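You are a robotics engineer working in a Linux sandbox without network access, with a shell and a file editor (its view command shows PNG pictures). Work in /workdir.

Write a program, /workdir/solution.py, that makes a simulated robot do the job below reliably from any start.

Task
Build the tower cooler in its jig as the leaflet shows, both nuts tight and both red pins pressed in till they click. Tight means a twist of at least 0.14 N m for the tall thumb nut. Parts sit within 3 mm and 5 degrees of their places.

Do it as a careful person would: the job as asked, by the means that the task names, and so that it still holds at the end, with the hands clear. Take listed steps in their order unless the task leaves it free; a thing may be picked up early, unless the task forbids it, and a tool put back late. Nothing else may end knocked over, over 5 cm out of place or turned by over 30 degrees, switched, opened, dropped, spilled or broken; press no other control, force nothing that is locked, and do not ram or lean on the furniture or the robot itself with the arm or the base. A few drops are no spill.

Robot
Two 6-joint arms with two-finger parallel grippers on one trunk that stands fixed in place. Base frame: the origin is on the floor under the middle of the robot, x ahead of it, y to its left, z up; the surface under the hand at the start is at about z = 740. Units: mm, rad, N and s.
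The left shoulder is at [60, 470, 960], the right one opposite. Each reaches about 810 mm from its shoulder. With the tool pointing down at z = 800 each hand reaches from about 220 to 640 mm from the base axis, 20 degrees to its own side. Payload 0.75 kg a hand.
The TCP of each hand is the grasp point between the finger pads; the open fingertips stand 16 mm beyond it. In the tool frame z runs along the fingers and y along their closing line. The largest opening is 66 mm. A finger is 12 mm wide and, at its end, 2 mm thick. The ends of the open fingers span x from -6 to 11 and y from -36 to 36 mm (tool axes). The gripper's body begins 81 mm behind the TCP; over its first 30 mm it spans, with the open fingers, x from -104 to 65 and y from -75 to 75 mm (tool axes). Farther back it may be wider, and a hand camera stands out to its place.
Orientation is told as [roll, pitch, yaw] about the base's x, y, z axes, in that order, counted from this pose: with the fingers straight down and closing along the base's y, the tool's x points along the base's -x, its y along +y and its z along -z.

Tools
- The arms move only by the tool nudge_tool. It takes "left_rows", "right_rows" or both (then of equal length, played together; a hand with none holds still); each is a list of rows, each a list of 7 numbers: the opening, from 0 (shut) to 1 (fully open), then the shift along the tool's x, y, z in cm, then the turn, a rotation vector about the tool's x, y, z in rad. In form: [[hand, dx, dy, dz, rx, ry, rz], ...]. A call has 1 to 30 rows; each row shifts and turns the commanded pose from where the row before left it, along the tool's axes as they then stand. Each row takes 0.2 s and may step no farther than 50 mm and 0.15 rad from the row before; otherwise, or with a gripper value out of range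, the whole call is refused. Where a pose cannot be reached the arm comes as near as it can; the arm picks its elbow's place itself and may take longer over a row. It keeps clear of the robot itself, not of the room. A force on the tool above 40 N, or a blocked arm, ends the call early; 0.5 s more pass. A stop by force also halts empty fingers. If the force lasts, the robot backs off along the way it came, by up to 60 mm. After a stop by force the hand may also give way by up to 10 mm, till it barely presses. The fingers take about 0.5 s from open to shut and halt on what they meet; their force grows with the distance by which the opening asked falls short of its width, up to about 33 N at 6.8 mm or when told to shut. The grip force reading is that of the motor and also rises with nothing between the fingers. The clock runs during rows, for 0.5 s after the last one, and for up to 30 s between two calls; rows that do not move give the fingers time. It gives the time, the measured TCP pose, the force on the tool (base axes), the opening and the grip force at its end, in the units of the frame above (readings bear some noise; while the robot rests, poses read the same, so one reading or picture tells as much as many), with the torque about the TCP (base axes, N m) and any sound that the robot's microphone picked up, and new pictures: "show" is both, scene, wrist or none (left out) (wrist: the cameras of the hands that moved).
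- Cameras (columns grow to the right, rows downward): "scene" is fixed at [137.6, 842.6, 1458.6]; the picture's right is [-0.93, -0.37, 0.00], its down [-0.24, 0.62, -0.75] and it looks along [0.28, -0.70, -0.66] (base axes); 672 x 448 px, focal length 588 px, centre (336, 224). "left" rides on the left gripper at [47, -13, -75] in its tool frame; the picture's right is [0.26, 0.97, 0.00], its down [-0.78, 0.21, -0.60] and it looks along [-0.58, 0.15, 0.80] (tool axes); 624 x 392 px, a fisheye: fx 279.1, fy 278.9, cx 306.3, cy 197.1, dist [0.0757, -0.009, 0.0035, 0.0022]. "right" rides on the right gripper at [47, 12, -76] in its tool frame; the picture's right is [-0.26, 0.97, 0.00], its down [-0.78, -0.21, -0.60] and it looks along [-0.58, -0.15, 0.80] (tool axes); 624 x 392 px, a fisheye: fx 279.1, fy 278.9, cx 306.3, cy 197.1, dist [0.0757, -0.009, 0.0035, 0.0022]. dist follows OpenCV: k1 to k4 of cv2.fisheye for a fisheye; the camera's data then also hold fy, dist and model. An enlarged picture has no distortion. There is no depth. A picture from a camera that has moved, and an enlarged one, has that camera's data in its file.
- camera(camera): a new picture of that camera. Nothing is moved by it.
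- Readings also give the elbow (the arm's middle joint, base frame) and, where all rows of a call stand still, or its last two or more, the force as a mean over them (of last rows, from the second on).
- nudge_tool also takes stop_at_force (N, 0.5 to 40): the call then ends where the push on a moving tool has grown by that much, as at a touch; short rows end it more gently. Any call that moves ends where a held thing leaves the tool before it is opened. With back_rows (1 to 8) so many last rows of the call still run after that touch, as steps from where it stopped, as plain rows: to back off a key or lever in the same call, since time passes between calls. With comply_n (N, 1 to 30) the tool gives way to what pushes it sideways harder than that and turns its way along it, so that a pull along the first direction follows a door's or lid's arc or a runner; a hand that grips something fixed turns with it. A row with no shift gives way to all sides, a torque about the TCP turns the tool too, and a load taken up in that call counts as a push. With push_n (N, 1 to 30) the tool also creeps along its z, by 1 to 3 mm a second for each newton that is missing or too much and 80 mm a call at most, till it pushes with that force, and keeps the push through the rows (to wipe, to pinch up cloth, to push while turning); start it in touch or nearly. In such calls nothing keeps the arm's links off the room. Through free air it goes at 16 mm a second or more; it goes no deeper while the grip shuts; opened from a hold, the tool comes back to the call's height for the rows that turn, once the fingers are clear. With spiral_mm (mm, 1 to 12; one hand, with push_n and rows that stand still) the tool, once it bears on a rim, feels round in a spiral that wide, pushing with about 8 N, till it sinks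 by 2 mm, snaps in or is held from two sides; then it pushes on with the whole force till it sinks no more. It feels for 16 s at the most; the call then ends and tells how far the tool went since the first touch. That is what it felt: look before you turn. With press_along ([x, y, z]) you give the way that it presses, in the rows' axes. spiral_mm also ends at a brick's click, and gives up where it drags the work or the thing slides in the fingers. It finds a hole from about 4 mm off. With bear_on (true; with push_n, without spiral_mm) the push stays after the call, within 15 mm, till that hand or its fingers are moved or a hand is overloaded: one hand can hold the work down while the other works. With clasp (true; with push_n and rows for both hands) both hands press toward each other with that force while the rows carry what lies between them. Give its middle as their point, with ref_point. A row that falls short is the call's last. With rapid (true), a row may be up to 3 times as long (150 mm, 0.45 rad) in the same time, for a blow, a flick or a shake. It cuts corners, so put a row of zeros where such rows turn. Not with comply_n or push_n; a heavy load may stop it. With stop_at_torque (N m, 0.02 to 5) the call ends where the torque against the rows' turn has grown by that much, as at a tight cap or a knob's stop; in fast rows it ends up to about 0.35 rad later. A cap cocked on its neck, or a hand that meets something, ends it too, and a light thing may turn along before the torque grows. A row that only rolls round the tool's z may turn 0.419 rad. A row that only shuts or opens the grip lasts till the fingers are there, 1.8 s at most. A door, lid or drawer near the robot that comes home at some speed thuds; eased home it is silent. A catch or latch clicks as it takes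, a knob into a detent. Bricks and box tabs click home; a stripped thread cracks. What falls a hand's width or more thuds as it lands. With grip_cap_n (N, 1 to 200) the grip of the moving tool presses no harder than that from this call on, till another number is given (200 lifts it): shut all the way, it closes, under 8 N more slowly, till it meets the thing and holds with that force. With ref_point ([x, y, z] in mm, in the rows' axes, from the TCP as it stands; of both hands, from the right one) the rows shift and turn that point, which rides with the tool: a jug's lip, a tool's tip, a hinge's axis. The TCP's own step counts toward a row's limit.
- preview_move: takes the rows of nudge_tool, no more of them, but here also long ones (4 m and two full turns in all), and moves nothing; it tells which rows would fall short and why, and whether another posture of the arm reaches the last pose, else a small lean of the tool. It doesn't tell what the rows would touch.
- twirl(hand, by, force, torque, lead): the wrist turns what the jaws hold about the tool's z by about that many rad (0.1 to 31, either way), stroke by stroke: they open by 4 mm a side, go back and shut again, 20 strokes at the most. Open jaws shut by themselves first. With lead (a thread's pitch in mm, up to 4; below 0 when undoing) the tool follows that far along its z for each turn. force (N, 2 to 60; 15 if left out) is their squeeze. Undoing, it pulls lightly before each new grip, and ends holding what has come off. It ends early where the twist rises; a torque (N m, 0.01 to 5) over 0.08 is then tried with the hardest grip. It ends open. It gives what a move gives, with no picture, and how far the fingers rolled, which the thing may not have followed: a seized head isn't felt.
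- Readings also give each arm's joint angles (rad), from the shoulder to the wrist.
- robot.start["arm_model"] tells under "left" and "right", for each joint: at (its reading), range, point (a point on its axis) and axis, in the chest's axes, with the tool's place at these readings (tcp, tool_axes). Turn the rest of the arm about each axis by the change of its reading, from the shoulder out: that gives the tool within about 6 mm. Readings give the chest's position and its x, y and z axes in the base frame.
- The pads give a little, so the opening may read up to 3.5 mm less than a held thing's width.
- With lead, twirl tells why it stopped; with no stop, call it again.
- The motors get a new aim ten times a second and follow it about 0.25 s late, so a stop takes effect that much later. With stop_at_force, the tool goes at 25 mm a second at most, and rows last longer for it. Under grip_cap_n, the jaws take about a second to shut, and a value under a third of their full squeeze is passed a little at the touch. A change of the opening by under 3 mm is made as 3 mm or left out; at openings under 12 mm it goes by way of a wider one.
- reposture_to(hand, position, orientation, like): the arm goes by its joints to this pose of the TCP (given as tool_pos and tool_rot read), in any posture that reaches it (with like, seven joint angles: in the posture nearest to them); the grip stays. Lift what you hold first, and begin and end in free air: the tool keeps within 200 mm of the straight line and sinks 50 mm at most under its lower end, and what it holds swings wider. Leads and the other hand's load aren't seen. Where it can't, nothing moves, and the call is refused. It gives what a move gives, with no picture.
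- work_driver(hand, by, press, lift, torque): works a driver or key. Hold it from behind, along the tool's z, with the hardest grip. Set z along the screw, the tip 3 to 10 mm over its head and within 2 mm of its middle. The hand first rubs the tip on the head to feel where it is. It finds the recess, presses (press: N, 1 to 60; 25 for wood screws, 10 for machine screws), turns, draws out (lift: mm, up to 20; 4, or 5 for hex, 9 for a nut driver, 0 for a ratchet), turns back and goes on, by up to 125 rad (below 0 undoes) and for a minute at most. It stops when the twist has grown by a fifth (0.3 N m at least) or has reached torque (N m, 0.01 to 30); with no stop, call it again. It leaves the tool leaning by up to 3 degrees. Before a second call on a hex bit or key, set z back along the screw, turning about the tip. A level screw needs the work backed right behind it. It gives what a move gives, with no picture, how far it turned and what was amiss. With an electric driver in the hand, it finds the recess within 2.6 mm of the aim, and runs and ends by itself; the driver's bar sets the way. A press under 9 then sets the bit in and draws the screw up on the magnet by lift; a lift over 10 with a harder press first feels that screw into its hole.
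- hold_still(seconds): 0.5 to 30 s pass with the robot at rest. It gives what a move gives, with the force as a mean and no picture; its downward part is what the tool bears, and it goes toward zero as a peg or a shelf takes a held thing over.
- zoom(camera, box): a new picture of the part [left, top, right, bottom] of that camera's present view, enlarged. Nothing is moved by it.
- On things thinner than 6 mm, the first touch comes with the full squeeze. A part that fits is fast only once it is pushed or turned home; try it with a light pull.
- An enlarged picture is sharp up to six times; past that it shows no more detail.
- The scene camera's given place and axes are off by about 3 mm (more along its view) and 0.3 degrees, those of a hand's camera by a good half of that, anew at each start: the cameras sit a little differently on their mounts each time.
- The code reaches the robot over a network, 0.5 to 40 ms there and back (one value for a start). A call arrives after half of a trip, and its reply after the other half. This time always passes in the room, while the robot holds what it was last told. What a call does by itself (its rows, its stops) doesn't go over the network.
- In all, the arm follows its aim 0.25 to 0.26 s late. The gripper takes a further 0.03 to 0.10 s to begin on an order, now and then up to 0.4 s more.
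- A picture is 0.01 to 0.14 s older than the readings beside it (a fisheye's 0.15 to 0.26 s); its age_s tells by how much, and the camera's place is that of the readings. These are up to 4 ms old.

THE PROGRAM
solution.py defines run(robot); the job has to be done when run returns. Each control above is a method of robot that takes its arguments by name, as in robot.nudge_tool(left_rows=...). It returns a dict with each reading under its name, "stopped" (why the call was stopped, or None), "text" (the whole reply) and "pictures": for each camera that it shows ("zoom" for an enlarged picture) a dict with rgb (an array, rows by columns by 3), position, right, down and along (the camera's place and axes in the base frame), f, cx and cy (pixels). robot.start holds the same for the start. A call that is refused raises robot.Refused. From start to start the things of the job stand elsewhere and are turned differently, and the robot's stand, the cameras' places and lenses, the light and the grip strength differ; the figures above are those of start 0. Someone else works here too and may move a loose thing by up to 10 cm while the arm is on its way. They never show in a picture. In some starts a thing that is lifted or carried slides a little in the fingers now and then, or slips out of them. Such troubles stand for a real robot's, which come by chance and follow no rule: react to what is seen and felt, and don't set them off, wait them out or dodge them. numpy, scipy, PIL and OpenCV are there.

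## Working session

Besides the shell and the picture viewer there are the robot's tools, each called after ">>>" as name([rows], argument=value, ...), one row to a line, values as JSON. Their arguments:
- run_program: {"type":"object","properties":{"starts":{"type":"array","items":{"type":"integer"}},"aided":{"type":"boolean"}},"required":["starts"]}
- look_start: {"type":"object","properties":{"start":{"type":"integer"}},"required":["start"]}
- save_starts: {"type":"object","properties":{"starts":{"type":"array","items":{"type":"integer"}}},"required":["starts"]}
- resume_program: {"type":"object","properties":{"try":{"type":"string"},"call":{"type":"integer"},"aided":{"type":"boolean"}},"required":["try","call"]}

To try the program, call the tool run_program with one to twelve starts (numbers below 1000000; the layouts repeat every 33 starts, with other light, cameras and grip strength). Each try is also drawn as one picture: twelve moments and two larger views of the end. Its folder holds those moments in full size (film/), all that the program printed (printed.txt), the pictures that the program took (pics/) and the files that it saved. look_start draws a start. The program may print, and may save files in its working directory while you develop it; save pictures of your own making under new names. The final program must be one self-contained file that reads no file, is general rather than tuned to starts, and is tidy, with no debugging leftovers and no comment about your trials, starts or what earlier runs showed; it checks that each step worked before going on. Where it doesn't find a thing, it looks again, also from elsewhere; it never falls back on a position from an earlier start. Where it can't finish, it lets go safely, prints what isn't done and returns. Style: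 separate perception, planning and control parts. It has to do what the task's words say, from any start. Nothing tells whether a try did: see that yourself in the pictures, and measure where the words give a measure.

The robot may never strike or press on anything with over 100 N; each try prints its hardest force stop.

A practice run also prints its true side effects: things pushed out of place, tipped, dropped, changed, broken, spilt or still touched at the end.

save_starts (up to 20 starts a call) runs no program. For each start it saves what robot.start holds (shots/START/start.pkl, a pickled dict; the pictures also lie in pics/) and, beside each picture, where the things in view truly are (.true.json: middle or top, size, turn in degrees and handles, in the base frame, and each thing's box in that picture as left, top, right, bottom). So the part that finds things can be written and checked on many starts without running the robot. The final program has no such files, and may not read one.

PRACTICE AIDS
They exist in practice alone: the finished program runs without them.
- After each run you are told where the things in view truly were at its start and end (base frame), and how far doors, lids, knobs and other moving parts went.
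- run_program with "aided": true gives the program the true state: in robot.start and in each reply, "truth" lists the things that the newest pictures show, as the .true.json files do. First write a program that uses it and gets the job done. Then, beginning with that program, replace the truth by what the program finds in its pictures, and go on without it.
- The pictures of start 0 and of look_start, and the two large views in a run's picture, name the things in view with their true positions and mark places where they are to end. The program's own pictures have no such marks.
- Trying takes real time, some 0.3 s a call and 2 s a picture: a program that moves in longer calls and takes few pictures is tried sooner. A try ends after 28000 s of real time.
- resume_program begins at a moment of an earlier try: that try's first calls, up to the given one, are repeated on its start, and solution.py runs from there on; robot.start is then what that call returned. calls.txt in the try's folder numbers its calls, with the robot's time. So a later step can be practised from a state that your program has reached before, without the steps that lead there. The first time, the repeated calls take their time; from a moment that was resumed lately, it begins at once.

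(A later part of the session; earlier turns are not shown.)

```bash
cd /workdir; cat src/h_scout.py src/e_x_find.py; cat dev/x_dbg.py dev/x_run1.py dev/build.py dev/ed.py
```

```text
# =====================================================================================
# Control: looking round the table
# =====================================================================================

class Stuck(Exception):
    """The job cannot be finished."""


class Scout:
    """Moves the cameras about, to calibrate them on the jig and to find what is missing."""

    def __init__(self, world, arms):
        self.world, self.arms, self.table, self.charted = world, arms, TableMap(), False

    def room(self, apart=()):
        """Until the table is charted, all that may stand on it is kept clear of."""
        return Room(self.world, apart, TABLE if self.charted else TABLE + 125)

    def park(self, arm):
        side = arm.chain.side
        if not arm.parked:
            arm.opening = FULL_OPENING if arm.hand.width > 40 else arm.opening
            arm.travel(self.room(), arm.chain.joints(pose(rot_z(-side) @ POINTING_DOWN, (260, -470 * side, 1030))), 0)
            arm.parked = True

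    def call(self, hand):
        """The hand's arm, with the other one out of its way."""
        for arm in self.arms:
            if arm.hand is not hand:
                self.park(arm)
        return next(arm for arm in self.arms if arm.hand is hand)

    def visit(self, hand, point, distance, radius, unlike=()):
        """A view of the point from about that far, or None if the hand cannot get one."""
        q = viewpoint(self.room(), hand, point, distance, unlike)
        if q is None:
            return None
        arm = self.call(hand)
        arm.opening = FULL_OPENING
        arm.travel(self.room(), q)
        return arm.look(point, radius)

    def find_jig(self, hand):
        """Get the jig into a view of this hand, whose errors are not known yet."""
        world, side, earlier = self.world, -hand.chain.side, []
        for x, y in ((450, 0), (420, 60 * side), (480, 200 * side), (400, -120 * side), (500, 0)):
            point = world.all(JIG)[0].middle() if world.all(JIG) else np.array([x, y, TABLE])
            view = self.visit(hand, point, 340 if world.all(JIG) else 430, 170 if world.all(JIG) else 270, earlier)
            if view:
                earlier.append(hand.where())
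                finder = Finder(world, view)
                if world.all(JIG) and finder.rejoin(world.all(JIG)[0]):
                    return earlier[-1:]
                if not world.all(JIG):
                    add_missing(world, [finder], [JIG])
                    if world.all(JIG):
                        return earlier[-1:]
        raise Stuck("the jig was not found")

    def calibrate(self, hand):
        """Look at the jig from several sides, which shows the errors of the joints and of the camera's mount."""
        earlier, good = self.find_jig(hand), 0
        jig = self.world.all(JIG)[0]
        for _ in range(7):
            view = self.visit(hand, jig.middle(), 280, 120, earlier)
            if view and good < 3:
                earlier.append(hand.where())
                good += self.world.observe(view, jig, 0.55).score >= 0.55 or Finder(self.world, view).rejoin(jig)
                debug_view(self.world, view, "calibrate")
            if good == 3:
                return
        raise Stuck(f"the {hand.name} camera could not be calibrated")

    def stations(self, hand):
        """Points on the table from which a hand's half of it is seen."""
        middle, side = self.world.all(JIG)[0].T[:3, 3], -hand.chain.side
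        return [middle + (x, side * y, 0) for x, y in ((-110, 130), (130, 130), (130, 400), (-110, 400))]

    def survey(self):
        world, finders = self.world, []
        for arm in self.arms:
            arm.reposture(arm.hand.reading)
        for hand in world.hands:
            self.calibrate(hand)
            views = [self.visit(hand, point, 390, 240) for point in self.stations(hand)]
            finders += [Finder(world, view) for view in views if view]
        self.chart(finders)
        for finder in finders: debug_view(world, finder.view, "survey")
        for kind in (LEAFLET, RACK, BLOCK, *PARTS):
            self.seek(kind, kind.count, needed=kind not in (LEAFLET, BLOCK))
        self.charted = True

    def chart(self, finders, fallen=False):
        """Enter in the world what these views show."""
        world = self.world
        for finder in finders:
            world.aim_view(finder.view)
            self.table.add(finder)
        foot = None if world.all(LEAFLET) else self.table.leaflet()
        if foot is not None:
            world.put(Thing(LEAFLET, foot), foot, on_table(foot, 4, 1))
        add_missing(world, finders, [RACK])
        add_missing(world, finders, [BLOCK, *(kind for kind in PARTS if fallen or kind is not PIPE)], fallen)
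        self.riddles = [finder.view.on_level(uv.mean(0), TABLE + 8) for finder in finders
                        for uv, area in finder.blobs(finder.explained()) if area > 150]

    def scan(self, view, fallen=False):
        """Check the loose things that the view shows, drop those that are gone, and add the missing."""
        world, finder = self.world, Finder(self.world, view)
        for thing in [thing for thing in world.things if thing.parent is None and thing.kind in PARTS]:
            if finder.bareness(thing.shape, thing.T, thing) is not None:
                world.loosen(thing, on_table(thing.T, 1.5, 2, 0))
                fit = world.observe(view, thing, 0.45)
                if fit.score < 0.45 and (finder.bareness(thing.shape, thing.T, thing) or 0) > 0.45:
                    debug("gone", thing.kind, thing.T[:3, 3])
                    world.forget(thing)
        self.chart([finder], fallen)
        debug_view(world, view, "scan")

    def nearest_hand(self, point):
        return min(self.world.hands, key=lambda hand: norm(hand.chain.shoulder - point))

    def seek(self, kind, count, near=None, fallen=False, needed=True):
        """Look till that many things of the kind are known: near a point first, then everywhere."""
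        world = self.world
        inland = self.table.inland()
        cell = lambda p: tuple(np.clip(((p[:2] - self.table.CORNER) / self.table.CELL).astype(int), 0, np.array(inland.shape) - 1))
        riddles = []
        for point in self.riddles:
            if inland[cell(point)] > 15 and all(norm(point - other) > 90 for other in riddles):
                riddles.append(point)
        everywhere = [(point, 380, 235) for hand in world.hands for point in self.stations(hand)]
        spots = [(near, 300, 185)] * 2 if near is not None else [(point, 300, 150) for point in riddles[:6]]
        earlier = {}
        for point, distance, radius in spots + (everywhere * 2 if needed else everywhere[1::4]):
            if len(world.all(kind)) >= count:
                return
            hand, before = self.nearest_hand(point), earlier.setdefault(tuple(point), [])
            view = self.visit(hand, point, distance, radius, before or [hand.where()])
            if view:
                before.append(hand.where())
                self.scan(view, fallen)
        if needed and len(world.all(kind)) < count:
            raise Stuck(f"a {kind} was not found")


# =====================================================================================
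# Perception: finding things whose place is not known
# =====================================================================================

class Colours:
    """Sorts a view's pixels by comparing them with the blue of the bare table."""

    def __init__(self, view):
        r, g, b = np.moveaxis(np.log(cv2.GaussianBlur(view.rgb.astype(np.float32), (0, 0), 1.1) + 10), 2, 0)
        blue, green = b - r, g - r
        bluish = (green > 0.25 * blue) & (green < 0.9 * blue + 0.03)
        likely = bluish & (blue > 0.17) & (b > np.log(70))
        hue, light = (np.median(blue[likely]), np.median(b[likely])) if likely.mean() > 0.02 else (0.45, np.log(160))
        self.light = np.maximum(r, b) - light
        self.warmth = -blue
        self.red = (green < -0.45) & (b - g > 0.4 * green)
        self.tab = (blue > hue + 0.4) & (b - g > 0.36) & (self.light > -0.9)
        self.bare = bluish & (blue > 0.36 * hue) & (self.light > -1.25) & ~self.tab
        self.dark = (self.light < -0.3) & ~self.bare
        self.glare = r > np.log(255)
        self.white = 0.03 + 0.35 * (0.5 - hue)

    def suit(self, kind, at):
        """Whether the pixels have the colours of this kind of thing."""
        red, dark, warm = self.red[at].mean(), self.dark[at].mean(), (self.warmth[at] > self.white + 0.25).mean()
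        if kind is PIN:
            return red > 0.35
        if kind is FAN:
            return dark > 0.2 and self.tab[at].mean() > 0.015
        if kind in (RACK, BLOCK, COVER):
            return dark > 0.35 and warm < (0.7 if kind is RACK else 0.4)
        if kind is COPPER_PACK:
            return warm > 0.5 and dark < 0.8
        if kind in (BASE, PIPE):
            return warm > 0.1 or self.glare[at].mean() > 0.3
        if kind is ALUMINIUM_PACK:
            return warm < 0.03 and dark < 0.4 and (self.warmth[at] > self.white + 0.1).mean() < 0.1
        return red < 0.2 and warm < 0.2 and dark < 0.6


def silhouette(view, shape, T, grow=0, mask=None):
    """The pixels that the shape covers; T is its pose in the camera's axes."""
    mask = np.zeros(view.rgb.shape[:2], np.uint8) if mask is None else mask
    for corners in shape.hulls:
        seen = carry(T, corners)
        if seen[:, 2].max() > 5:
            outline = cv2.convexHull(np.clip(view.pixels(seen), -2e4, 2e4).round().astype(np.int32))
            cv2.fillConvexPoly(mask, outline, 1)
            if grow:
                cv2.polylines(mask, [outline], True, 1, 2 * grow)
    return mask


def swell(mask, pixels):
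    return cv2.dilate(mask, cv2.getStructuringElement(cv2.MORPH_ELLIPSE, (2 * pixels + 1,) * 2))


class Finder:
    """Explains what is not bare table in a view by the shapes of the things that are missing."""

    def __init__(self, world, view):
        self.world, self.view, self.colours = world, view, Colours(view)
        self.fingers = np.zeros(view.rgb.shape[:2], np.uint8)
        for shape, T, _ in view.screens:
            silhouette(view, shape, T, 8, self.fingers)
        bare = cv2.morphologyEx(self.colours.bare.astype(np.uint8) & ~self.fingers, cv2.MORPH_OPEN, np.ones((9, 9)))
        _, labels, stats, _ = cv2.connectedComponentsWithStats(bare)
        self.open_table = bare & (stats[labels, cv2.CC_STAT_AREA] > 4000)
        self.table, self.tried = np.zeros_like(bare), []
        if self.open_table.any():
            cv2.fillConvexPoly(self.table, cv2.convexHull(cv2.findNonZero(self.open_table)), 1)

    def explained(self, apart=None):
        mask = self.fingers.copy()
        for thing in self.world.things:
            if thing is not apart and (thing.parent is self.view.hand or not isinstance(thing.parent, Hand)):
                silhouette(self.view, thing.shape, self.world.expect(self.view, thing)[0], 4, mask)
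        return mask

    def blobs(self, known):
        """Each unexplained patch: its pixels, its middle and the square of its width in mm."""
        view = self.view
        rest = (~self.colours.bare & (known == 0) & (self.table > 0)).astype(np.uint8)
        rest = cv2.morphologyEx(rest, cv2.MORPH_OPEN, np.ones((4, 4)))
        count, labels = cv2.connectedComponents(swell(rest, 3))
        found = []
        for label in range(1, count):
            uv = np.argwhere((labels == label) & (rest > 0))[:, ::-1]
            ray = np.r_[(uv.mean(0) - view.centre) / view.f, 1]
            away = norm(view.on_level(uv.mean(0), TABLE + 10) - view.at[:3, 3])
            area = len(uv) * (away / view.f) ** 2 / norm(ray) ** 3
            if area > 60 and away < 800:
                found.append((uv, area))
        return sorted(found, key=lambda blob: -blob[1])

    def judge(self, kind, T, fit, known):
        """How well a fit does by its edges, by what it covers and by what lies around it."""
        view, colours = self.view, self.colours
        inside = silhouette(view, kind.shape, T)
        shown = (inside > 0) & (known == 0)
        if shown.sum() < max(0.5 * inside.sum(), 30) or view.inside(view.pixels(carry(T, kind.shape.cloud))).mean() < 0.8:
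            return 0.0
        around = (swell(inside, 8) > swell(inside, 3)) & (known == 0) & (self.table > 0)
        filled = 1 - colours.bare[shown].mean()
        alone = colours.bare[around].mean() if around.any() else 0.0
        if not colours.suit(kind, shown):
            return 0.0
        return fit.score * min(1.0, filled / 0.7) ** 2 * min(1.0, 0.6 + 0.5 * alone)

    def slid(self, shape, rest, spot, yaw, reach):
        """Slide the shape, turned by yaw, over the table; `reach` counts in the shape's radii."""
        view = self.view
        size = shape.radius * view.f / max(carry(inv(view.at), spot)[2], 50)
        W = pose(rot_z(yaw), spot - rot_z(yaw) @ carry(rest, shape.middle)) @ rest
        _, at, normals, _ = edge_samples(view, shape, inv(view.at) @ W, count=90)
        if len(at) < 12:
            return -1.0, spot, yaw, W
        slide, score = slide_match(view, at, normals, np.clip(reach * size, 6, 140), 2 if size < 45 else 4 if size < 120 else 8)
        moved = view.on_level(view.project(spot) + slide, spot[2])
        return score, moved, yaw, shift(*(moved - spot)) @ W

    def guesses(self, kind, rest, uv):
        """The most promising poses of the kind on the patch."""
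        shape, upright = kind.shape, abs(rest[2, 2]) > 0.99
        turns = 1 if kind.round and upright else 24 // len(kind.twins) if upright else 24
        points = self.view.on_level(uv[::7], TABLE + carry(rest, shape.middle)[2])
        spot = (np.percentile(points, 10, axis=0) + np.percentile(points, 90, axis=0)) / 2
        reach = max(0.45, 0.5 * np.ptp(points, axis=0).max() / shape.radius - 0.5)
        coarse = [self.slid(shape, rest, spot, rad(15) * k, reach) for k in range(turns)]
        fine = [max((self.slid(shape, rest, at, yaw + rad(more), 0.15) for more in (-5, 0, 5)), key=lambda g: g[0])
                for _, at, yaw, _ in sorted(coarse, key=lambda g: -g[0])[:4]]
        fine.sort(key=lambda g: -g[0])
        return [W for score, _, _, W in fine[:3] if score > max(0.75 * fine[0][0], 0)]

    def best_on(self, uv, area, kinds, known, fallen):
        """The best explanation of a patch: its merit, the kind, its guessed pose and the fit."""
        view, best = self.view, (0.0, None, None, None)
        patch = np.zeros(known.shape, bool)
        patch[uv[:, 1], uv[:, 0]] = True
        for kind in kinds:
            if not 0.12 < area / kind.shape.radius ** 2 < 8:
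                continue
            for rest in kind.rests if fallen else kind.rests[:1]:
                for W in self.guesses(kind, rest, uv):
                    T = inv(view.at) @ W
                    doubt = self.world.camera_doubt(view, T) + on_table(W, 4, 8)
                    others = self.world.in_front(view, kind.shape, T)
                    fit = fit_edges(view, kind.shape, T, doubt, others, max(6, 0.15 * kind.shape.radius * view.f / T[2, 3]))
                    merit = self.judge(kind, fit.T, fit, known)
                    covered = silhouette(view, kind.shape, fit.T, 3)[patch].mean()
                    merit *= min(1.0, 0.45 + 0.7 * covered)
                    if merit > best[0]:
                        best = merit, kind, W, fit
        return best

    def search(self, wanted, fallen=False):
        """Go through the patches not yet tried, the largest first, and yield the best match of each."""
        while wanted():
            self.world.aim_view(self.view)
            known = self.explained()
            fresh = [(uv, area) for uv, area in self.blobs(known) if not any(
                norm(uv.mean(0) - at) < 6 and 0.8 < area / size < 1.25 and set(wanted()) <= kinds
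                for at, size, kinds in self.tried)]
            if not fresh:
                return
            uv, area = fresh[0]
            self.tried.append((uv.mean(0), area, set(wanted())))
            merit, kind, W, fit = self.best_on(uv, area, wanted(), known, fallen)
            if kind and merit > 0.15: debug('blob', uv.mean(0).round(), round(area), kind, round(merit, 2), round(fit.score, 2), W[:2, 3].round())
            if merit > (0.5 if kind in (JIG, *PLATES) else 0.33):
                yield merit, kind, W, fit

    def bareness(self, shape, W, apart=None):
        """How much of what the shape would cover shows bare table; None if too little of it would show."""
        self.world.aim_view(self.view)
        T = inv(self.view.at) @ W
        seen = carry(T, shape.cloud[::5])
        if seen[:, 2].min() < 30 or self.view.inside(self.view.pixels(seen)).mean() < 0.7:
            return None
        inside = silhouette(self.view, shape, T) > 0
        shown = inside & (self.explained(apart) == 0)
        return self.colours.bare[shown].mean() if shown.sum() > max(0.5 * inside.sum(), 30) else None

    def rejoin(self, thing):
        """Find a known thing that a badly known camera shows far from where it is expected."""
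        world, view = self.world, self.view
        world.things.remove(thing)
        fit = next((fit for *_, fit in self.search(lambda: [thing.kind])), None)
        world.things.append(thing)
        if fit:
            expected = world.expect(view, thing)[0]
            start = min((fit.T @ twin for twin in thing.kind.twins), key=lambda T: norm(gap(expected, T)[3:]))
            world.accept(view, thing, world.match(view, thing, start=start))
        return fit is not None


def add_missing(world, finders, kinds, fallen=False):
    """Add the missing things of these kinds: clear matches at once, then the best of the doubtful ones."""
    def wanted():
        return [kind for kind in kinds if len(world.all(kind)) < kind.count]

    def add(finder, kind, W, fit):
        thing = world.put(Thing(kind, W), W, on_table(W, 50, 30))
        world.accept(finder.view, thing, fit)
        if kind is RACK:
            for x in RACK_PLACES:
                world.put(Thing(PIPE, pose()), shift(x, 0, 4), spread((0.7, 0.4, 0.2), (0.4, 1.2, 1.0)), thing)
        for other in finders:
            if other is not finder and other.bareness(kind.shape, thing.T, thing) is not None:
                world.observe(other.view, thing, 0.5)

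    def stands(finder, kind, W):
        if kind not in wanted() or finder.bareness(kind.shape, W) is None:
            return False
        return all((other.bareness(kind.shape, W) or 0) < 0.8 for other in finders)

    doubtful = []
    while True:
        for finder in finders:
            for merit, *match in finder.search(wanted, fallen):
                if merit > 0.6:
                    add(finder, *match)
                else:
                    doubtful.append((merit, finder, *match))
        doubtful.sort(key=lambda entry: entry[0])
        while doubtful and not stands(*doubtful[-1][1:4]):
            doubtful.pop()
        if not doubtful:
            return
        add(*doubtful.pop()[1:])


class TableMap:
    """A chart of where the bare table has been seen, and where something else."""

    CELL, CORNER, SIZE = 5.0, np.array([100.0, -900.0]), (190, 360)

    def __init__(self):
        self.bare, self.seen = np.zeros(self.SIZE, bool), np.zeros(self.SIZE, bool)
        self.points = np.dstack([*(np.indices(self.SIZE) * self.CELL + self.CORNER[:, None, None]), np.full(self.SIZE, TABLE)])

    def add(self, finder):
        view = finder.view
        seen = carry(inv(view.at), self.points)
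        uv = view.pixels(seen)
        shown = view.inside(uv) & (seen[..., 2] > 50) & (view.at[2, 3] - TABLE > 0.5 * np.linalg.norm(seen, axis=2))
        col, row = uv[shown].round().astype(int).T
        self.bare[shown] |= finder.open_table[row, col] > 0
        self.seen[shown] |= finder.fingers[row, col] == 0

    def inland(self):
        """For each cell, how far it lies inside the table's rim."""
        top = np.zeros(self.SIZE, np.uint8)
        bare = cv2.morphologyEx(self.bare.astype(np.uint8), cv2.MORPH_OPEN, np.ones((7, 7)))
        if bare.any():
            cv2.fillConvexPoly(top, cv2.convexHull(cv2.findNonZero(bare)), 1)
        return cv2.distanceTransform(top, cv2.DIST_L2, 3) * self.CELL

    def leaflet(self):
        """The pose of a wide board's foot, with bare table before and beside it, or None."""
        chart = (self.bare * 1.0 - (self.seen & ~self.bare)).astype(np.float32)
        x, y = np.indices((61, 121)) * self.CELL - np.array([150.0, 300.0])[:, None, None]
        best = 0.0, None
        for yaw in rad(np.arange(-30, 31, 1.5)):
            behind, beside = x * np.cos(yaw) + y * np.sin(yaw), np.abs(y * np.cos(yaw) - x * np.sin(yaw))
            board = (behind > 0) & (behind < 50) & (beside < 211)
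            mask = (((behind > -30) & (behind < 25) & (beside < 250) & ~board) * 1.0 - board).astype(np.float32)
            score = cv2.filter2D(chart, -1, mask, borderType=cv2.BORDER_CONSTANT) / np.abs(mask).sum()
            cell = np.unravel_index(score.argmax(), self.SIZE)
            if score[cell] > best[0]:
                best = score[cell], pose(rot_z(yaw), self.points[cell])
        debug('leaflet', best[0])
        return best[1] if best[0] > 0.7 else None
import pickle, time, os, sys, traceback
np.set_printoptions(precision=2,suppress=True,linewidth=200)
_LOG=[None]; _ST=dict(calls=0,t=0.0,views=0,job=None,t0=time.time())
def debug(*a):
    if _LOG[0] is None: _LOG[0]=open('log.txt','w',buffering=1)
    print('[%d %.0f]'%(_ST['calls'],_ST['t']),*a,file=_LOG[0])
def show(d): return np.r_[d[:3],np.degrees(d[3:])].round(1)
def debug_view(world,v,tag):
    im=(255*(v.rgb/255.)**.7).astype('u1'); shown=[]
    for t in world.things:
        if t.kind is LEAFLET or (isinstance(t.parent,Hand) and t.parent is not v.hand): continue
        T=world.expect(v,t)[0]
        m=carry(T,t.shape.middle)
        if m[2]<0 or np.abs(v.pixels(m)-312).max()>312+t.shape.radius*v.f/max(m[2],20): continue
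        shown.append((t.kind.name,T,'held' if t.parent is v.hand else t.parent and t.parent.kind.name))
        P,uv,n,_=edge_samples(v,t.shape,T,world.in_front(v,t.shape,T,(t,)),count=500,pitch=5)
        for x,y in uv.round().astype(int): im[y:y+2,x:x+1]=(0,255,0) if t.parent is v.hand else (255,0,255)
    cv2.putText(im,'%d %s'%(_ST['calls'],tag),(4,16),0,.6,(255,255,0),2)
    os.makedirs('ov',exist_ok=True); _ST['views']+=1
    cv2.imwrite('ov/%04d_%s%d.jpg'%(_ST['calls'],tag,_ST['views']%10),im[...,::-1],[1,92])
    os.makedirs('raw',exist_ok=True)
    pickle.dump(dict(jpg=cv2.imencode('.jpg',v.rgb[...,::-1],[1,95])[1],f=v.f,centre=v.centre,at=v.at,things=shown,screens=[T for _,T,_ in v.screens],hand=v.hand.name,mount=v.hand.mount.T),open('raw/%04d_%s%d.pkl'%(_ST['calls'],tag,_ST['views']%10),'wb'))
class Spy:
    def __init__(self,robot): self.r=robot; self.start=robot.start; self.Refused=robot.Refused
    def __getattr__(self,name):
        def call(**k):
            out=getattr(self.r,name)(**k); _ST['calls']+=1; _ST['t']=out.get('t',_ST['t']); _ST['last']=out
            extra={a:b for a,b in out.items() if not a.startswith(('left_','right_','chest')) and a not in('t','text','pictures','truth','stopped') and 'joints allow' not in a and 'times; it' not in a}
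            if extra: debug('EXTRA',name,extra)
            if out.get('stopped'): debug('STOPPED',name,out['stopped'])
            return out
        return call
_KINDS={k.name:k for k in FIXTURES+PARTS}
class _P(pickle.Pickler):
    def persistent_id(self,o):
        if isinstance(o,Spy): return ('robot',)
        if isinstance(o,Kind): return ('kind',o.name)
        if isinstance(o,type) and o.__name__ in globals() and globals()[o.__name__] is o and o.__module__==Kind.__module__: return ('class',o.__name__)
        for k in _KINDS.values():
            if o is k.shape: return ('shape',k.name)
    def reducer_override(self,o):
        c=type(o)
        if not isinstance(o,type) and c.__module__==Kind.__module__ and c is not Kind and hasattr(o,'__dict__') and not callable(o):
            return object.__new__,(c,),o.__dict__
        return NotImplemented
def save_state(job,name):
    for a in job.arms: a.reply={k:v for k,v in a.reply.items() if k not in('pictures','truth','arm_model')}
    with open(name,'wb') as f: _P(f).dump((job,_ST['calls']))
def load_state(name,robot):
    class U(pickle.Unpickler):
        def persistent_load(self,p): return robot if p[0]=='robot' else _KINDS[p[1]] if p[0]=='kind' else _KINDS[p[1]].shape if p[0]=='shape' else globals()[p[1]]
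    job,_ST['calls']=U(open(name,'rb')).load()
    for h in job.world.hands: h.chain.offset=h.offset
    return job
def checkpoint(job):
    n=19-len(job.to_do); save_state(job,'ck_%02d.pkl'%n); debug('CHECKPOINT',n,'call',_ST['calls'],'cpu %.0f'%time.process_time(),'wall %.0f'%(time.time()-_ST['t0']))

_ARM=[]
def debug_arm(a):
    _ARM.append((_ST['calls'],a.name,a.command.copy(),a.goal.copy(),a.hand.reading.copy(),a.heading.copy(),a.trailing(a.goal),a.reply[a.name+'_force'],a.reply[a.name+'_torque'],a.hand.load and a.hand.load.kind.name))
def begin(robot):
    """A fresh job, or the one named in resume.txt when the robot's clock has run."""
    if robot.start.get('t',0)>1:
        job=load_state(open('/workdir/resume.txt').read().strip(),robot); debug('RESUMED',len(job.to_do)); job.to_do=leaflet_steps()[19-len(job.to_do):]
        for a in job.arms: a.reply=dict(a.reply,**robot.start)
        if not hasattr(job,'scene_lens'): job.scene_lens=pickle.load(open('/workdir/shots/%s/start.pkl'%open('/workdir/resume.txt').read().split('start')[1].split('/')[0],'rb'))['pictures']['scene']
        return job,False
    job=Job(robot); job.scene_lens={k:v for k,v in robot.start['pictures']['scene'].items() if k!='rgb'}
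    return job,True
def finish():
    pickle.dump(_ARM,open('arm.pkl','wb'))

def peek(job,tag,point,radius=60):
    import json
    lens=job.scene_lens
    C=camera_pose(lens); m=carry(inv(C),point); uv=m[:2]/m[2]*lens['f']+(lens['cx'],lens['cy']); h=radius*lens['f']/m[2]
    im=job.robot.zoom(camera='scene',box=[float(v) for v in (uv[0]-h,uv[1]-h,uv[0]+h,uv[1]+h)])['pictures']['zoom']['rgb']
    im=(255*(im/255.)**.8).astype('u1'); cv2.putText(im,'%d %s'%(_ST['calls'],tag),(4,16),0,.6,(255,255,0),2)
    os.makedirs('ov',exist_ok=True); cv2.imwrite('ov/%04d_peek.jpg'%_ST['calls'],im[...,::-1],[1,92])
def run(robot):
    robot=Spy(robot); job,fresh=begin(robot)
    try:
        if fresh:
            job.scout.survey(); job.jig=job.world.all(JIG)[0]
            for h in job.world.hands: debug(h.name,np.degrees(h.offset.value),show(gap(h.given_mount,h.mount.T)))
        while job.to_do:
            checkpoint(job)
            job.fit_part(job.to_do[0]); job.to_do.pop(0)
            peek(job,'done',job.jig.T[:3,3]+(0,0,70),110)
        checkpoint(job)
    except Exception as e:
        debug(traceback.format_exc()); print(repr(e))
    finish()
"""build.py [driver.py]: concatenate src/*.py (and a dev driver) into solution.py"""
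import glob, sys
text = ''.join(open(f).read() for f in sorted(glob.glob('/workdir/src/*.py')))
for f in sys.argv[1:]: text += '\n\n' + open('/workdir/dev/' + f).read()
compile(text, 'solution.py', 'exec')
open('/workdir/solution.py', 'w').write(text)
print(len(text.splitlines()), 'lines')
def sub(path, old, new):
    p='/workdir/src/'+path; s=open(p).read()
    assert s.count(old)==1,(s.count(old),old[:70]); open(p,'w').write(s.replace(old,new))
def cut(path, start, end, new):
    """Replace from `start` up to (not including) `end`; end=None means to the end of the file."""
    p='/workdir/src/'+path; s=open(p).read()
    assert s.count(start)==1,(s.count(start),start); a=s.index(start); b=len(s) if end is None else s.index(end,a+1)
    open(p,'w').write(s[:a]+new+s[b:])
```

```bash
cd /workdir; cat src/d_edges.py; cat dev/lg dev/ovm.py dev/t3.py dev/t11.py
```

```text
# =====================================================================================
# Perception: fitting shapes to the edges of a picture
# =====================================================================================

class View:
    """A pinhole picture. `at` is where its camera is thought to be, in the base frame."""

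    BINS = 8

    def __init__(self, picture, at):
        self.rgb = picture["rgb"]
        self.f, self.centre = picture["f"], np.array([picture["cx"], picture["cy"]]) - 0.5
        self.size = np.array(self.rgb.shape[1::-1])
        self.at = at
        self.screens = []
        self.tone = cv2.GaussianBlur(np.sqrt((self.rgb.astype(np.float32) + 6) / 261), (0, 0), 0.8)
        self._maps = {}

    def pixels(self, points):
        """Where points, given in the camera's axes, show."""
        return points[..., :2] / np.maximum(points[..., 2:], 1.0) * self.f + self.centre

    def project(self, points):
        return self.pixels(carry(inv(self.at), points))

    def inside(self, uv, border=3):
        return ((uv > border) & (uv < self.size - 1 - border)).all(-1)

    def on_level(self, uv, z):
        """The point at height z that shows at the pixel."""
        ray = np.insert((np.asarray(uv, float) - self.centre) / self.f, 2, 1.0, axis=-1) @ self.at[:3, :3].T
        return self.at[:3, 3] + ray * (z - self.at[2, 3]) / np.minimum(ray[..., 2:], -0.05)

    def edge_maps(self, scale):
        """For each edge direction, how clearly such an edge passes near each coarse pixel."""
        if scale not in self._maps:
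            tone = cv2.resize(self.tone, None, fx=1 / scale, fy=1 / scale, interpolation=cv2.INTER_AREA)
            gx, gy = (cv2.Sobel(tone, cv2.CV_32F, *d, scale=1 / 8) for d in ((1, 0), (0, 1)))
            c, s = (gx * gx - gy * gy).sum(2), 2 * (gx * gy).sum(2)
            power = np.hypot(c, s) + 1e-9
            clear = power / (power + 0.035 ** 2)
            maps = []
            for a in np.arange(self.BINS) * 2 * np.pi / self.BINS:
                agree = np.maximum((c * np.float32(np.cos(a)) + s * np.float32(np.sin(a))) / power, 0)
                response = cv2.GaussianBlur(clear * agree ** 3, (0, 0), 0.8)
                maps.append(response - 0.6 * cv2.GaussianBlur(response, (0, 0), 4))
            self._maps[scale] = np.array(maps)
        return self._maps[scale]


def edge_samples(view, shape, T, others=(), count=500, pitch=3.0):
    """Points on the shape's visible outline (its own axes), their pixels and the edge normals.

    T is the shape's pose in the camera's axes; `others` lists (shape, pose, margin) in those axes."""
    eye = inv(T)[:3, 3]
    pieces = shape.outline(eye)
    ends = carry(T, pieces)
    length = np.linalg.norm(np.diff(view.pixels(ends), axis=1)[:, 0], axis=1)
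    length = np.minimum(length, 1500) * (ends[..., 2].min(1) > 15)
    total = np.cumsum(length)
    marks = np.arange(0.5, total[-1], max(pitch, total[-1] / (3 * count)))
    index = np.searchsorted(total, marks)
    t = 1 - (total[index] - marks) / length[index]
    along = pieces[index, 1] - pieces[index, 0]
    points = pieces[index, 0] + t[:, None] * along
    seen = carry(T, points)
    uv = view.pixels(seen)
    keep = np.flatnonzero(view.inside(uv))
    keep = keep[~shape.hides(eye, points[keep])]
    for other, U, margin in (*view.screens, *others):
        if len(keep):
            back = inv(U)
            keep = keep[~other.hides(back[:3, 3], carry(back, seen[keep]), margin)]
    if len(keep) > count:
        keep = keep[np.linspace(0, len(keep) - 1, count).astype(int)]
    tangent = unit(view.pixels(carry(T, points[keep] + 0.01 * unit(along[keep]))) - uv[keep])
    return points[keep], uv[keep], tangent[:, ::-1] * (1, -1), (index[keep], t[keep])


def edge_peaks(view, uv, normals, reach, most=4):
    """The offsets and strengths of the clearest edges across each sample."""
    offsets = np.arange(-reach - 2, reach + 3, dtype=float)
    profile = 0
    for side in (-1.3, 0, 1.3):
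        at = (uv + side * normals[:, ::-1] * (1, -1))[:, None] + offsets[:, None] * normals[:, None]
        profile = profile + cv2.remap(view.tone, at.astype(np.float32), None, cv2.INTER_LINEAR,
                                      borderMode=cv2.BORDER_REPLICATE)
    slope = np.linalg.norm(profile[:, 2:] - profile[:, :-2], axis=2) / 6
    before, here, after = slope[:, :-2], slope[:, 1:-1], slope[:, 2:]
    strength = np.where((here > before) & (here >= after), here, 0)
    place = offsets[2:-2] + np.clip(0.5 * (before - after) / np.minimum(before - 2 * here + after, -1e-6), -.5, .5)
    best = np.argsort(-strength, axis=1)[:, :most]
    strength = np.take_along_axis(strength, best, 1) ** 2
    return np.take_along_axis(place, best, 1), strength / (strength + 0.02 ** 2)


def edge_slopes(view, T, points, normals):
    """How far each sample moves across its edge for a small step of the shape."""
    seen = carry(T, points)
    g = np.c_[normals, -(normals * seen[:, :2]).sum(1) / seen[:, 2]] * view.f / seen[:, 2:] @ T[:3, :3]
    return np.c_[g, np.cross(points, g)]


class Fit:
    """A fitted pose in the camera's axes, what the picture tells of it, and how well it matches."""

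    def __init__(self, T, info=None, score=0.0, samples=0):
        self.T, self.score, self.samples = T, score, samples
        self.info = np.zeros((6, 6)) if info is None else info


def fit_edges(view, shape, T, doubt, others=(), reach=8, prior=None):
    """Move the shape from T, within the covariance `doubt`, till its outline lies on the picture's edges."""
    prior = T if prior is None else prior
    pull = np.linalg.inv(doubt)
    for window in [r for r in (24, 12, 6) if r < 1.5 * reach] + [3]:
        points, uv, normals, _ = edge_samples(view, shape, T, others)
        if len(points) < 12:
            return Fit(T)
        place, strength = edge_peaks(view, uv, normals, window + 1)
        for sigma in window * np.array([0.6, 0.45, 0.33, 0.25, 0.25]):
            moved = ((view.pixels(carry(T, points)) - uv) * normals).sum(1)
            miss = place - moved[:, None]
            weight = strength * np.exp(-0.5 * (miss / sigma) ** 2)
            share = weight / (weight.sum(1, keepdims=True) + 0.15)
            J = edge_slopes(view, T, points, normals)
            trust = min(1.0, 60 / len(points)) / max(sigma, 0.75) ** 2
            info = J.T @ (J * share.sum(1)[:, None]) * trust
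            push = J.T @ (share * miss).sum(1) * trust
            T = T @ step(np.linalg.solve(info + pull, push - pull @ gap(prior, T)))
    return Fit(T, info, float((strength * np.exp(-0.5 * (miss / 1.1) ** 2)).max(1).mean()), len(points))


def slide_match(view, uv, normals, reach, scale):
    """The best shift of the samples within reach (pixels) on the coarse edge maps, and its score."""
    maps = view.edge_maps(scale)
    r = int(np.ceil(reach / scale))
    bins = np.round(np.arctan2(normals[:, 1], normals[:, 0]) * view.BINS / np.pi).astype(int) % view.BINS
    xy = np.round((uv + 0.5) / scale - 0.5).astype(int)
    lo, hi = xy.min(0) - r, xy.max(0) + r + 1
    size = np.array(maps.shape[:0:-1])
    a, b = np.maximum(lo, 0), np.minimum(hi, size)
    patch = np.zeros((view.BINS, *(hi - lo)[::-1]), np.float32)
    patch[:, a[1] - lo[1]:b[1] - lo[1], a[0] - lo[0]:b[0] - lo[0]] = maps[:, a[1]:b[1], a[0]:b[0]]
    windows = np.lib.stride_tricks.sliding_window_view(patch, (2 * r + 1, 2 * r + 1), (1, 2))
    total = windows[bins, xy[:, 1] - lo[1] - r, xy[:, 0] - lo[0] - r].mean(0)
    row, col = np.unravel_index(total.argmax(), total.shape)
    return np.array([col - r, row - r]) * scale, float(total[row, col])


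def seek(view, shape, T, doubt, others=()):
    """Find the shape anywhere within the covariance about T: coarsely first, if that is wide."""
    points, uv, normals, _ = edge_samples(view, shape, T, others, 200)
    if len(points) < 12:
        return Fit(T)
    J = edge_slopes(view, T, points, normals)
    reach = min(3 * np.sqrt(np.percentile(np.einsum("ij,jk,ik->i", J, doubt, J), 90)), 200)
    start = T
    if reach > 8:
        slide, _ = slide_match(view, uv, normals, reach, 2 if reach < 30 else 4)
        weight = 20 / len(points)
        start = T @ step(np.linalg.solve(weight * J.T @ J + np.linalg.inv(doubt), weight * J.T @ (normals @ slide)))
    return fit_edges(view, shape, start, doubt, others, min(reach, 12), T)
#!/bin/bash
# lg run start [from-regex] : short log
grep -v -e blob -e "joints allow" -e "times; it" /workdir/runs/$1_start$2/log.txt | sed 's/  */ /g' | cut -c1-200
"""ovm.py run start call call ... [-s size] : montage of overlay pictures -> v/m.png"""
import sys,glob,cv2,numpy as np
a=sys.argv[1:]; size=480
if '-s' in a: i=a.index('-s'); size=int(a[i+1]); del a[i:i+2]
fs=[]; run,start=a[0],a[1]
for c in a[2:]:
    if c.startswith('s') and c[1:].isdigit(): start=c[1:]; continue
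    fs+=sorted(glob.glob(f'/workdir/runs/{run}_start{start}/ov/'+('%04d_*'%int(c) if c.isdigit() else '*'+c+'*')))
ims=[cv2.imread(f) for f in fs]; ims=[cv2.resize(i,(size,int(size*i.shape[0]/i.shape[1])),interpolation=cv2.INTER_AREA if size<i.shape[1] else cv2.INTER_CUBIC) for i in ims]
H=max(i.shape[0] for i in ims); ims=[np.pad(i,((0,H-i.shape[0]),(0,0),(0,0))) for i in ims]
n=max(1,min(len(ims),1900//size if len(ims)!=4 else (4 if size<=475 else 2)))
while len(ims)%n: ims.append(ims[0]*0)
cv2.imwrite('/workdir/v/m.png',np.vstack([np.hstack(ims[i:i+n]) for i in range(0,len(ims),n)])); print([f.split('/')[-1] for f in fs])
# offline planner test on true layouts
from t2 import *
def layout(s):
    S=pickle.load(open(f'../shots/{s}/start.pkl','rb')); w=World(S); T=truth(s)
    p=[t for t in T if 'pipe' in t['name']][1]['centre']; z=np.zeros((6,6))
    jig=w.put(Thing(JIG,None),shift(p[0]-71,p[1]+200,740),z); rack=w.put(Thing(RACK,None),shift(p[0]-1,p[1],740),z)
    w.put(Thing(BLOCK,None),shift(p[0]+25,p[1]-155,740),z); w.put(Thing(LEAFLET,None),shift(jig.T[0,3]+228,jig.T[1,3],740),z)
    for x in RACK_PLACES: w.put(Thing(PIPE,None),shift(x,0,4),z,rack)
    for t in T:
        k=NAMES[t['name']]
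        if k is PIPE: continue
        yaw=rad(t['yaw']+90); W=pose(rot_z(yaw))@k.rests[0]; W[:2,3]+=t['centre'][:2]-carry(W,k.shape.middle)[:2]; W[2,3]+=740
        w.put(Thing(k,None),W,z)
    for dx in (0,40): w.put(Thing(PIN,None),shift(300+dx,p[1]-120,740)@pose(rot_z(1+dx))@PIN.rests[0],z)
    tm=TableMap(); P=tm.points; tm.bare=(P[...,0]>jig.T[0,3]-240)&(P[...,0]<900)&(abs(P[...,1]-jig.T[1,3])<550)
    return w,jig,tm
if __name__=='__main__':
  for s in map(int,sys.argv[1:]):
    w,jig,tm=layout(s); pl=Planner(w,tm); built=[]; out=[]; t0=time.time()
    for seat in leaflet_steps():
        things=[t for t in w.all(seat.kind) if t not in built]
        if not things: continue
        res=[]
        for t in things:
            m,r=pl.moves(t,seat,jig.T@seat.T); res.append((m.cost if m else np.inf,t,m,r))
        c,t,m,r=min(res,key=lambda x:x[0]); tag=''
        if c>9:
            m2=r()
            if m2 and m2.cost+3<c: m,tag=m2,'R'
        out.append(f"{seat.kind.name[:3]}:{tag}{m.hand.name[0]}{m.cost:.0f}"+('u' if tag and seat.kind is NUT and m.target[2,2]>.9 else '') if m else f"{seat.kind.name[:3]}:NONE")
        if seat.kind is NUT and len(w.all(NUT))==1 and seat.T[0,3]>0: continue
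        w.put(t,seat.home,np.zeros((6,6)),jig); built.append(t)
    print(s,jig.T[:2,3],' '.join(out),'%.1fs'%(time.time()-t0))
from t3 import *
def upto(s,n):
    w,jig,tm=layout(s); pl=Planner(w,tm); S=leaflet_steps(); used=[]
    for seat in S[:n]:
        t=next((t for t in w.all(seat.kind) if t not in used),None) or Thing(seat.kind,None)
        w.put(t,seat.home,np.zeros((6,6)),jig); used.append(t)
    return w,jig,pl,S[n],used
def seat_table(s,n):
    w,jig,pl,seat,used=upto(s,n); room=Room(w)
    for h in w.hands:
        H=pl.seating(room,h,seat,jig.T@seat.T); out=[]
        for g,G in enumerate(seat.kind.grips):
            c0=H.cost[0,g].min()
            while np.isfinite(H.cost[0,g].min()) and not H.confirm(0,g): pass
            if np.isfinite(c0): out.append('%d%s:%.0f+%.0f'%(np.degrees(lean_of(G.T)).round(),'ab'[g%2],H.cost[0,g].min(),G.cost))
        print(s,n,h.name,' '.join(out))
if __name__=='__main__':
    for s,n in ((7,17),(7,18),(16,17),(18,5),(18,6),(16,6)): seat_table(s,n)
```

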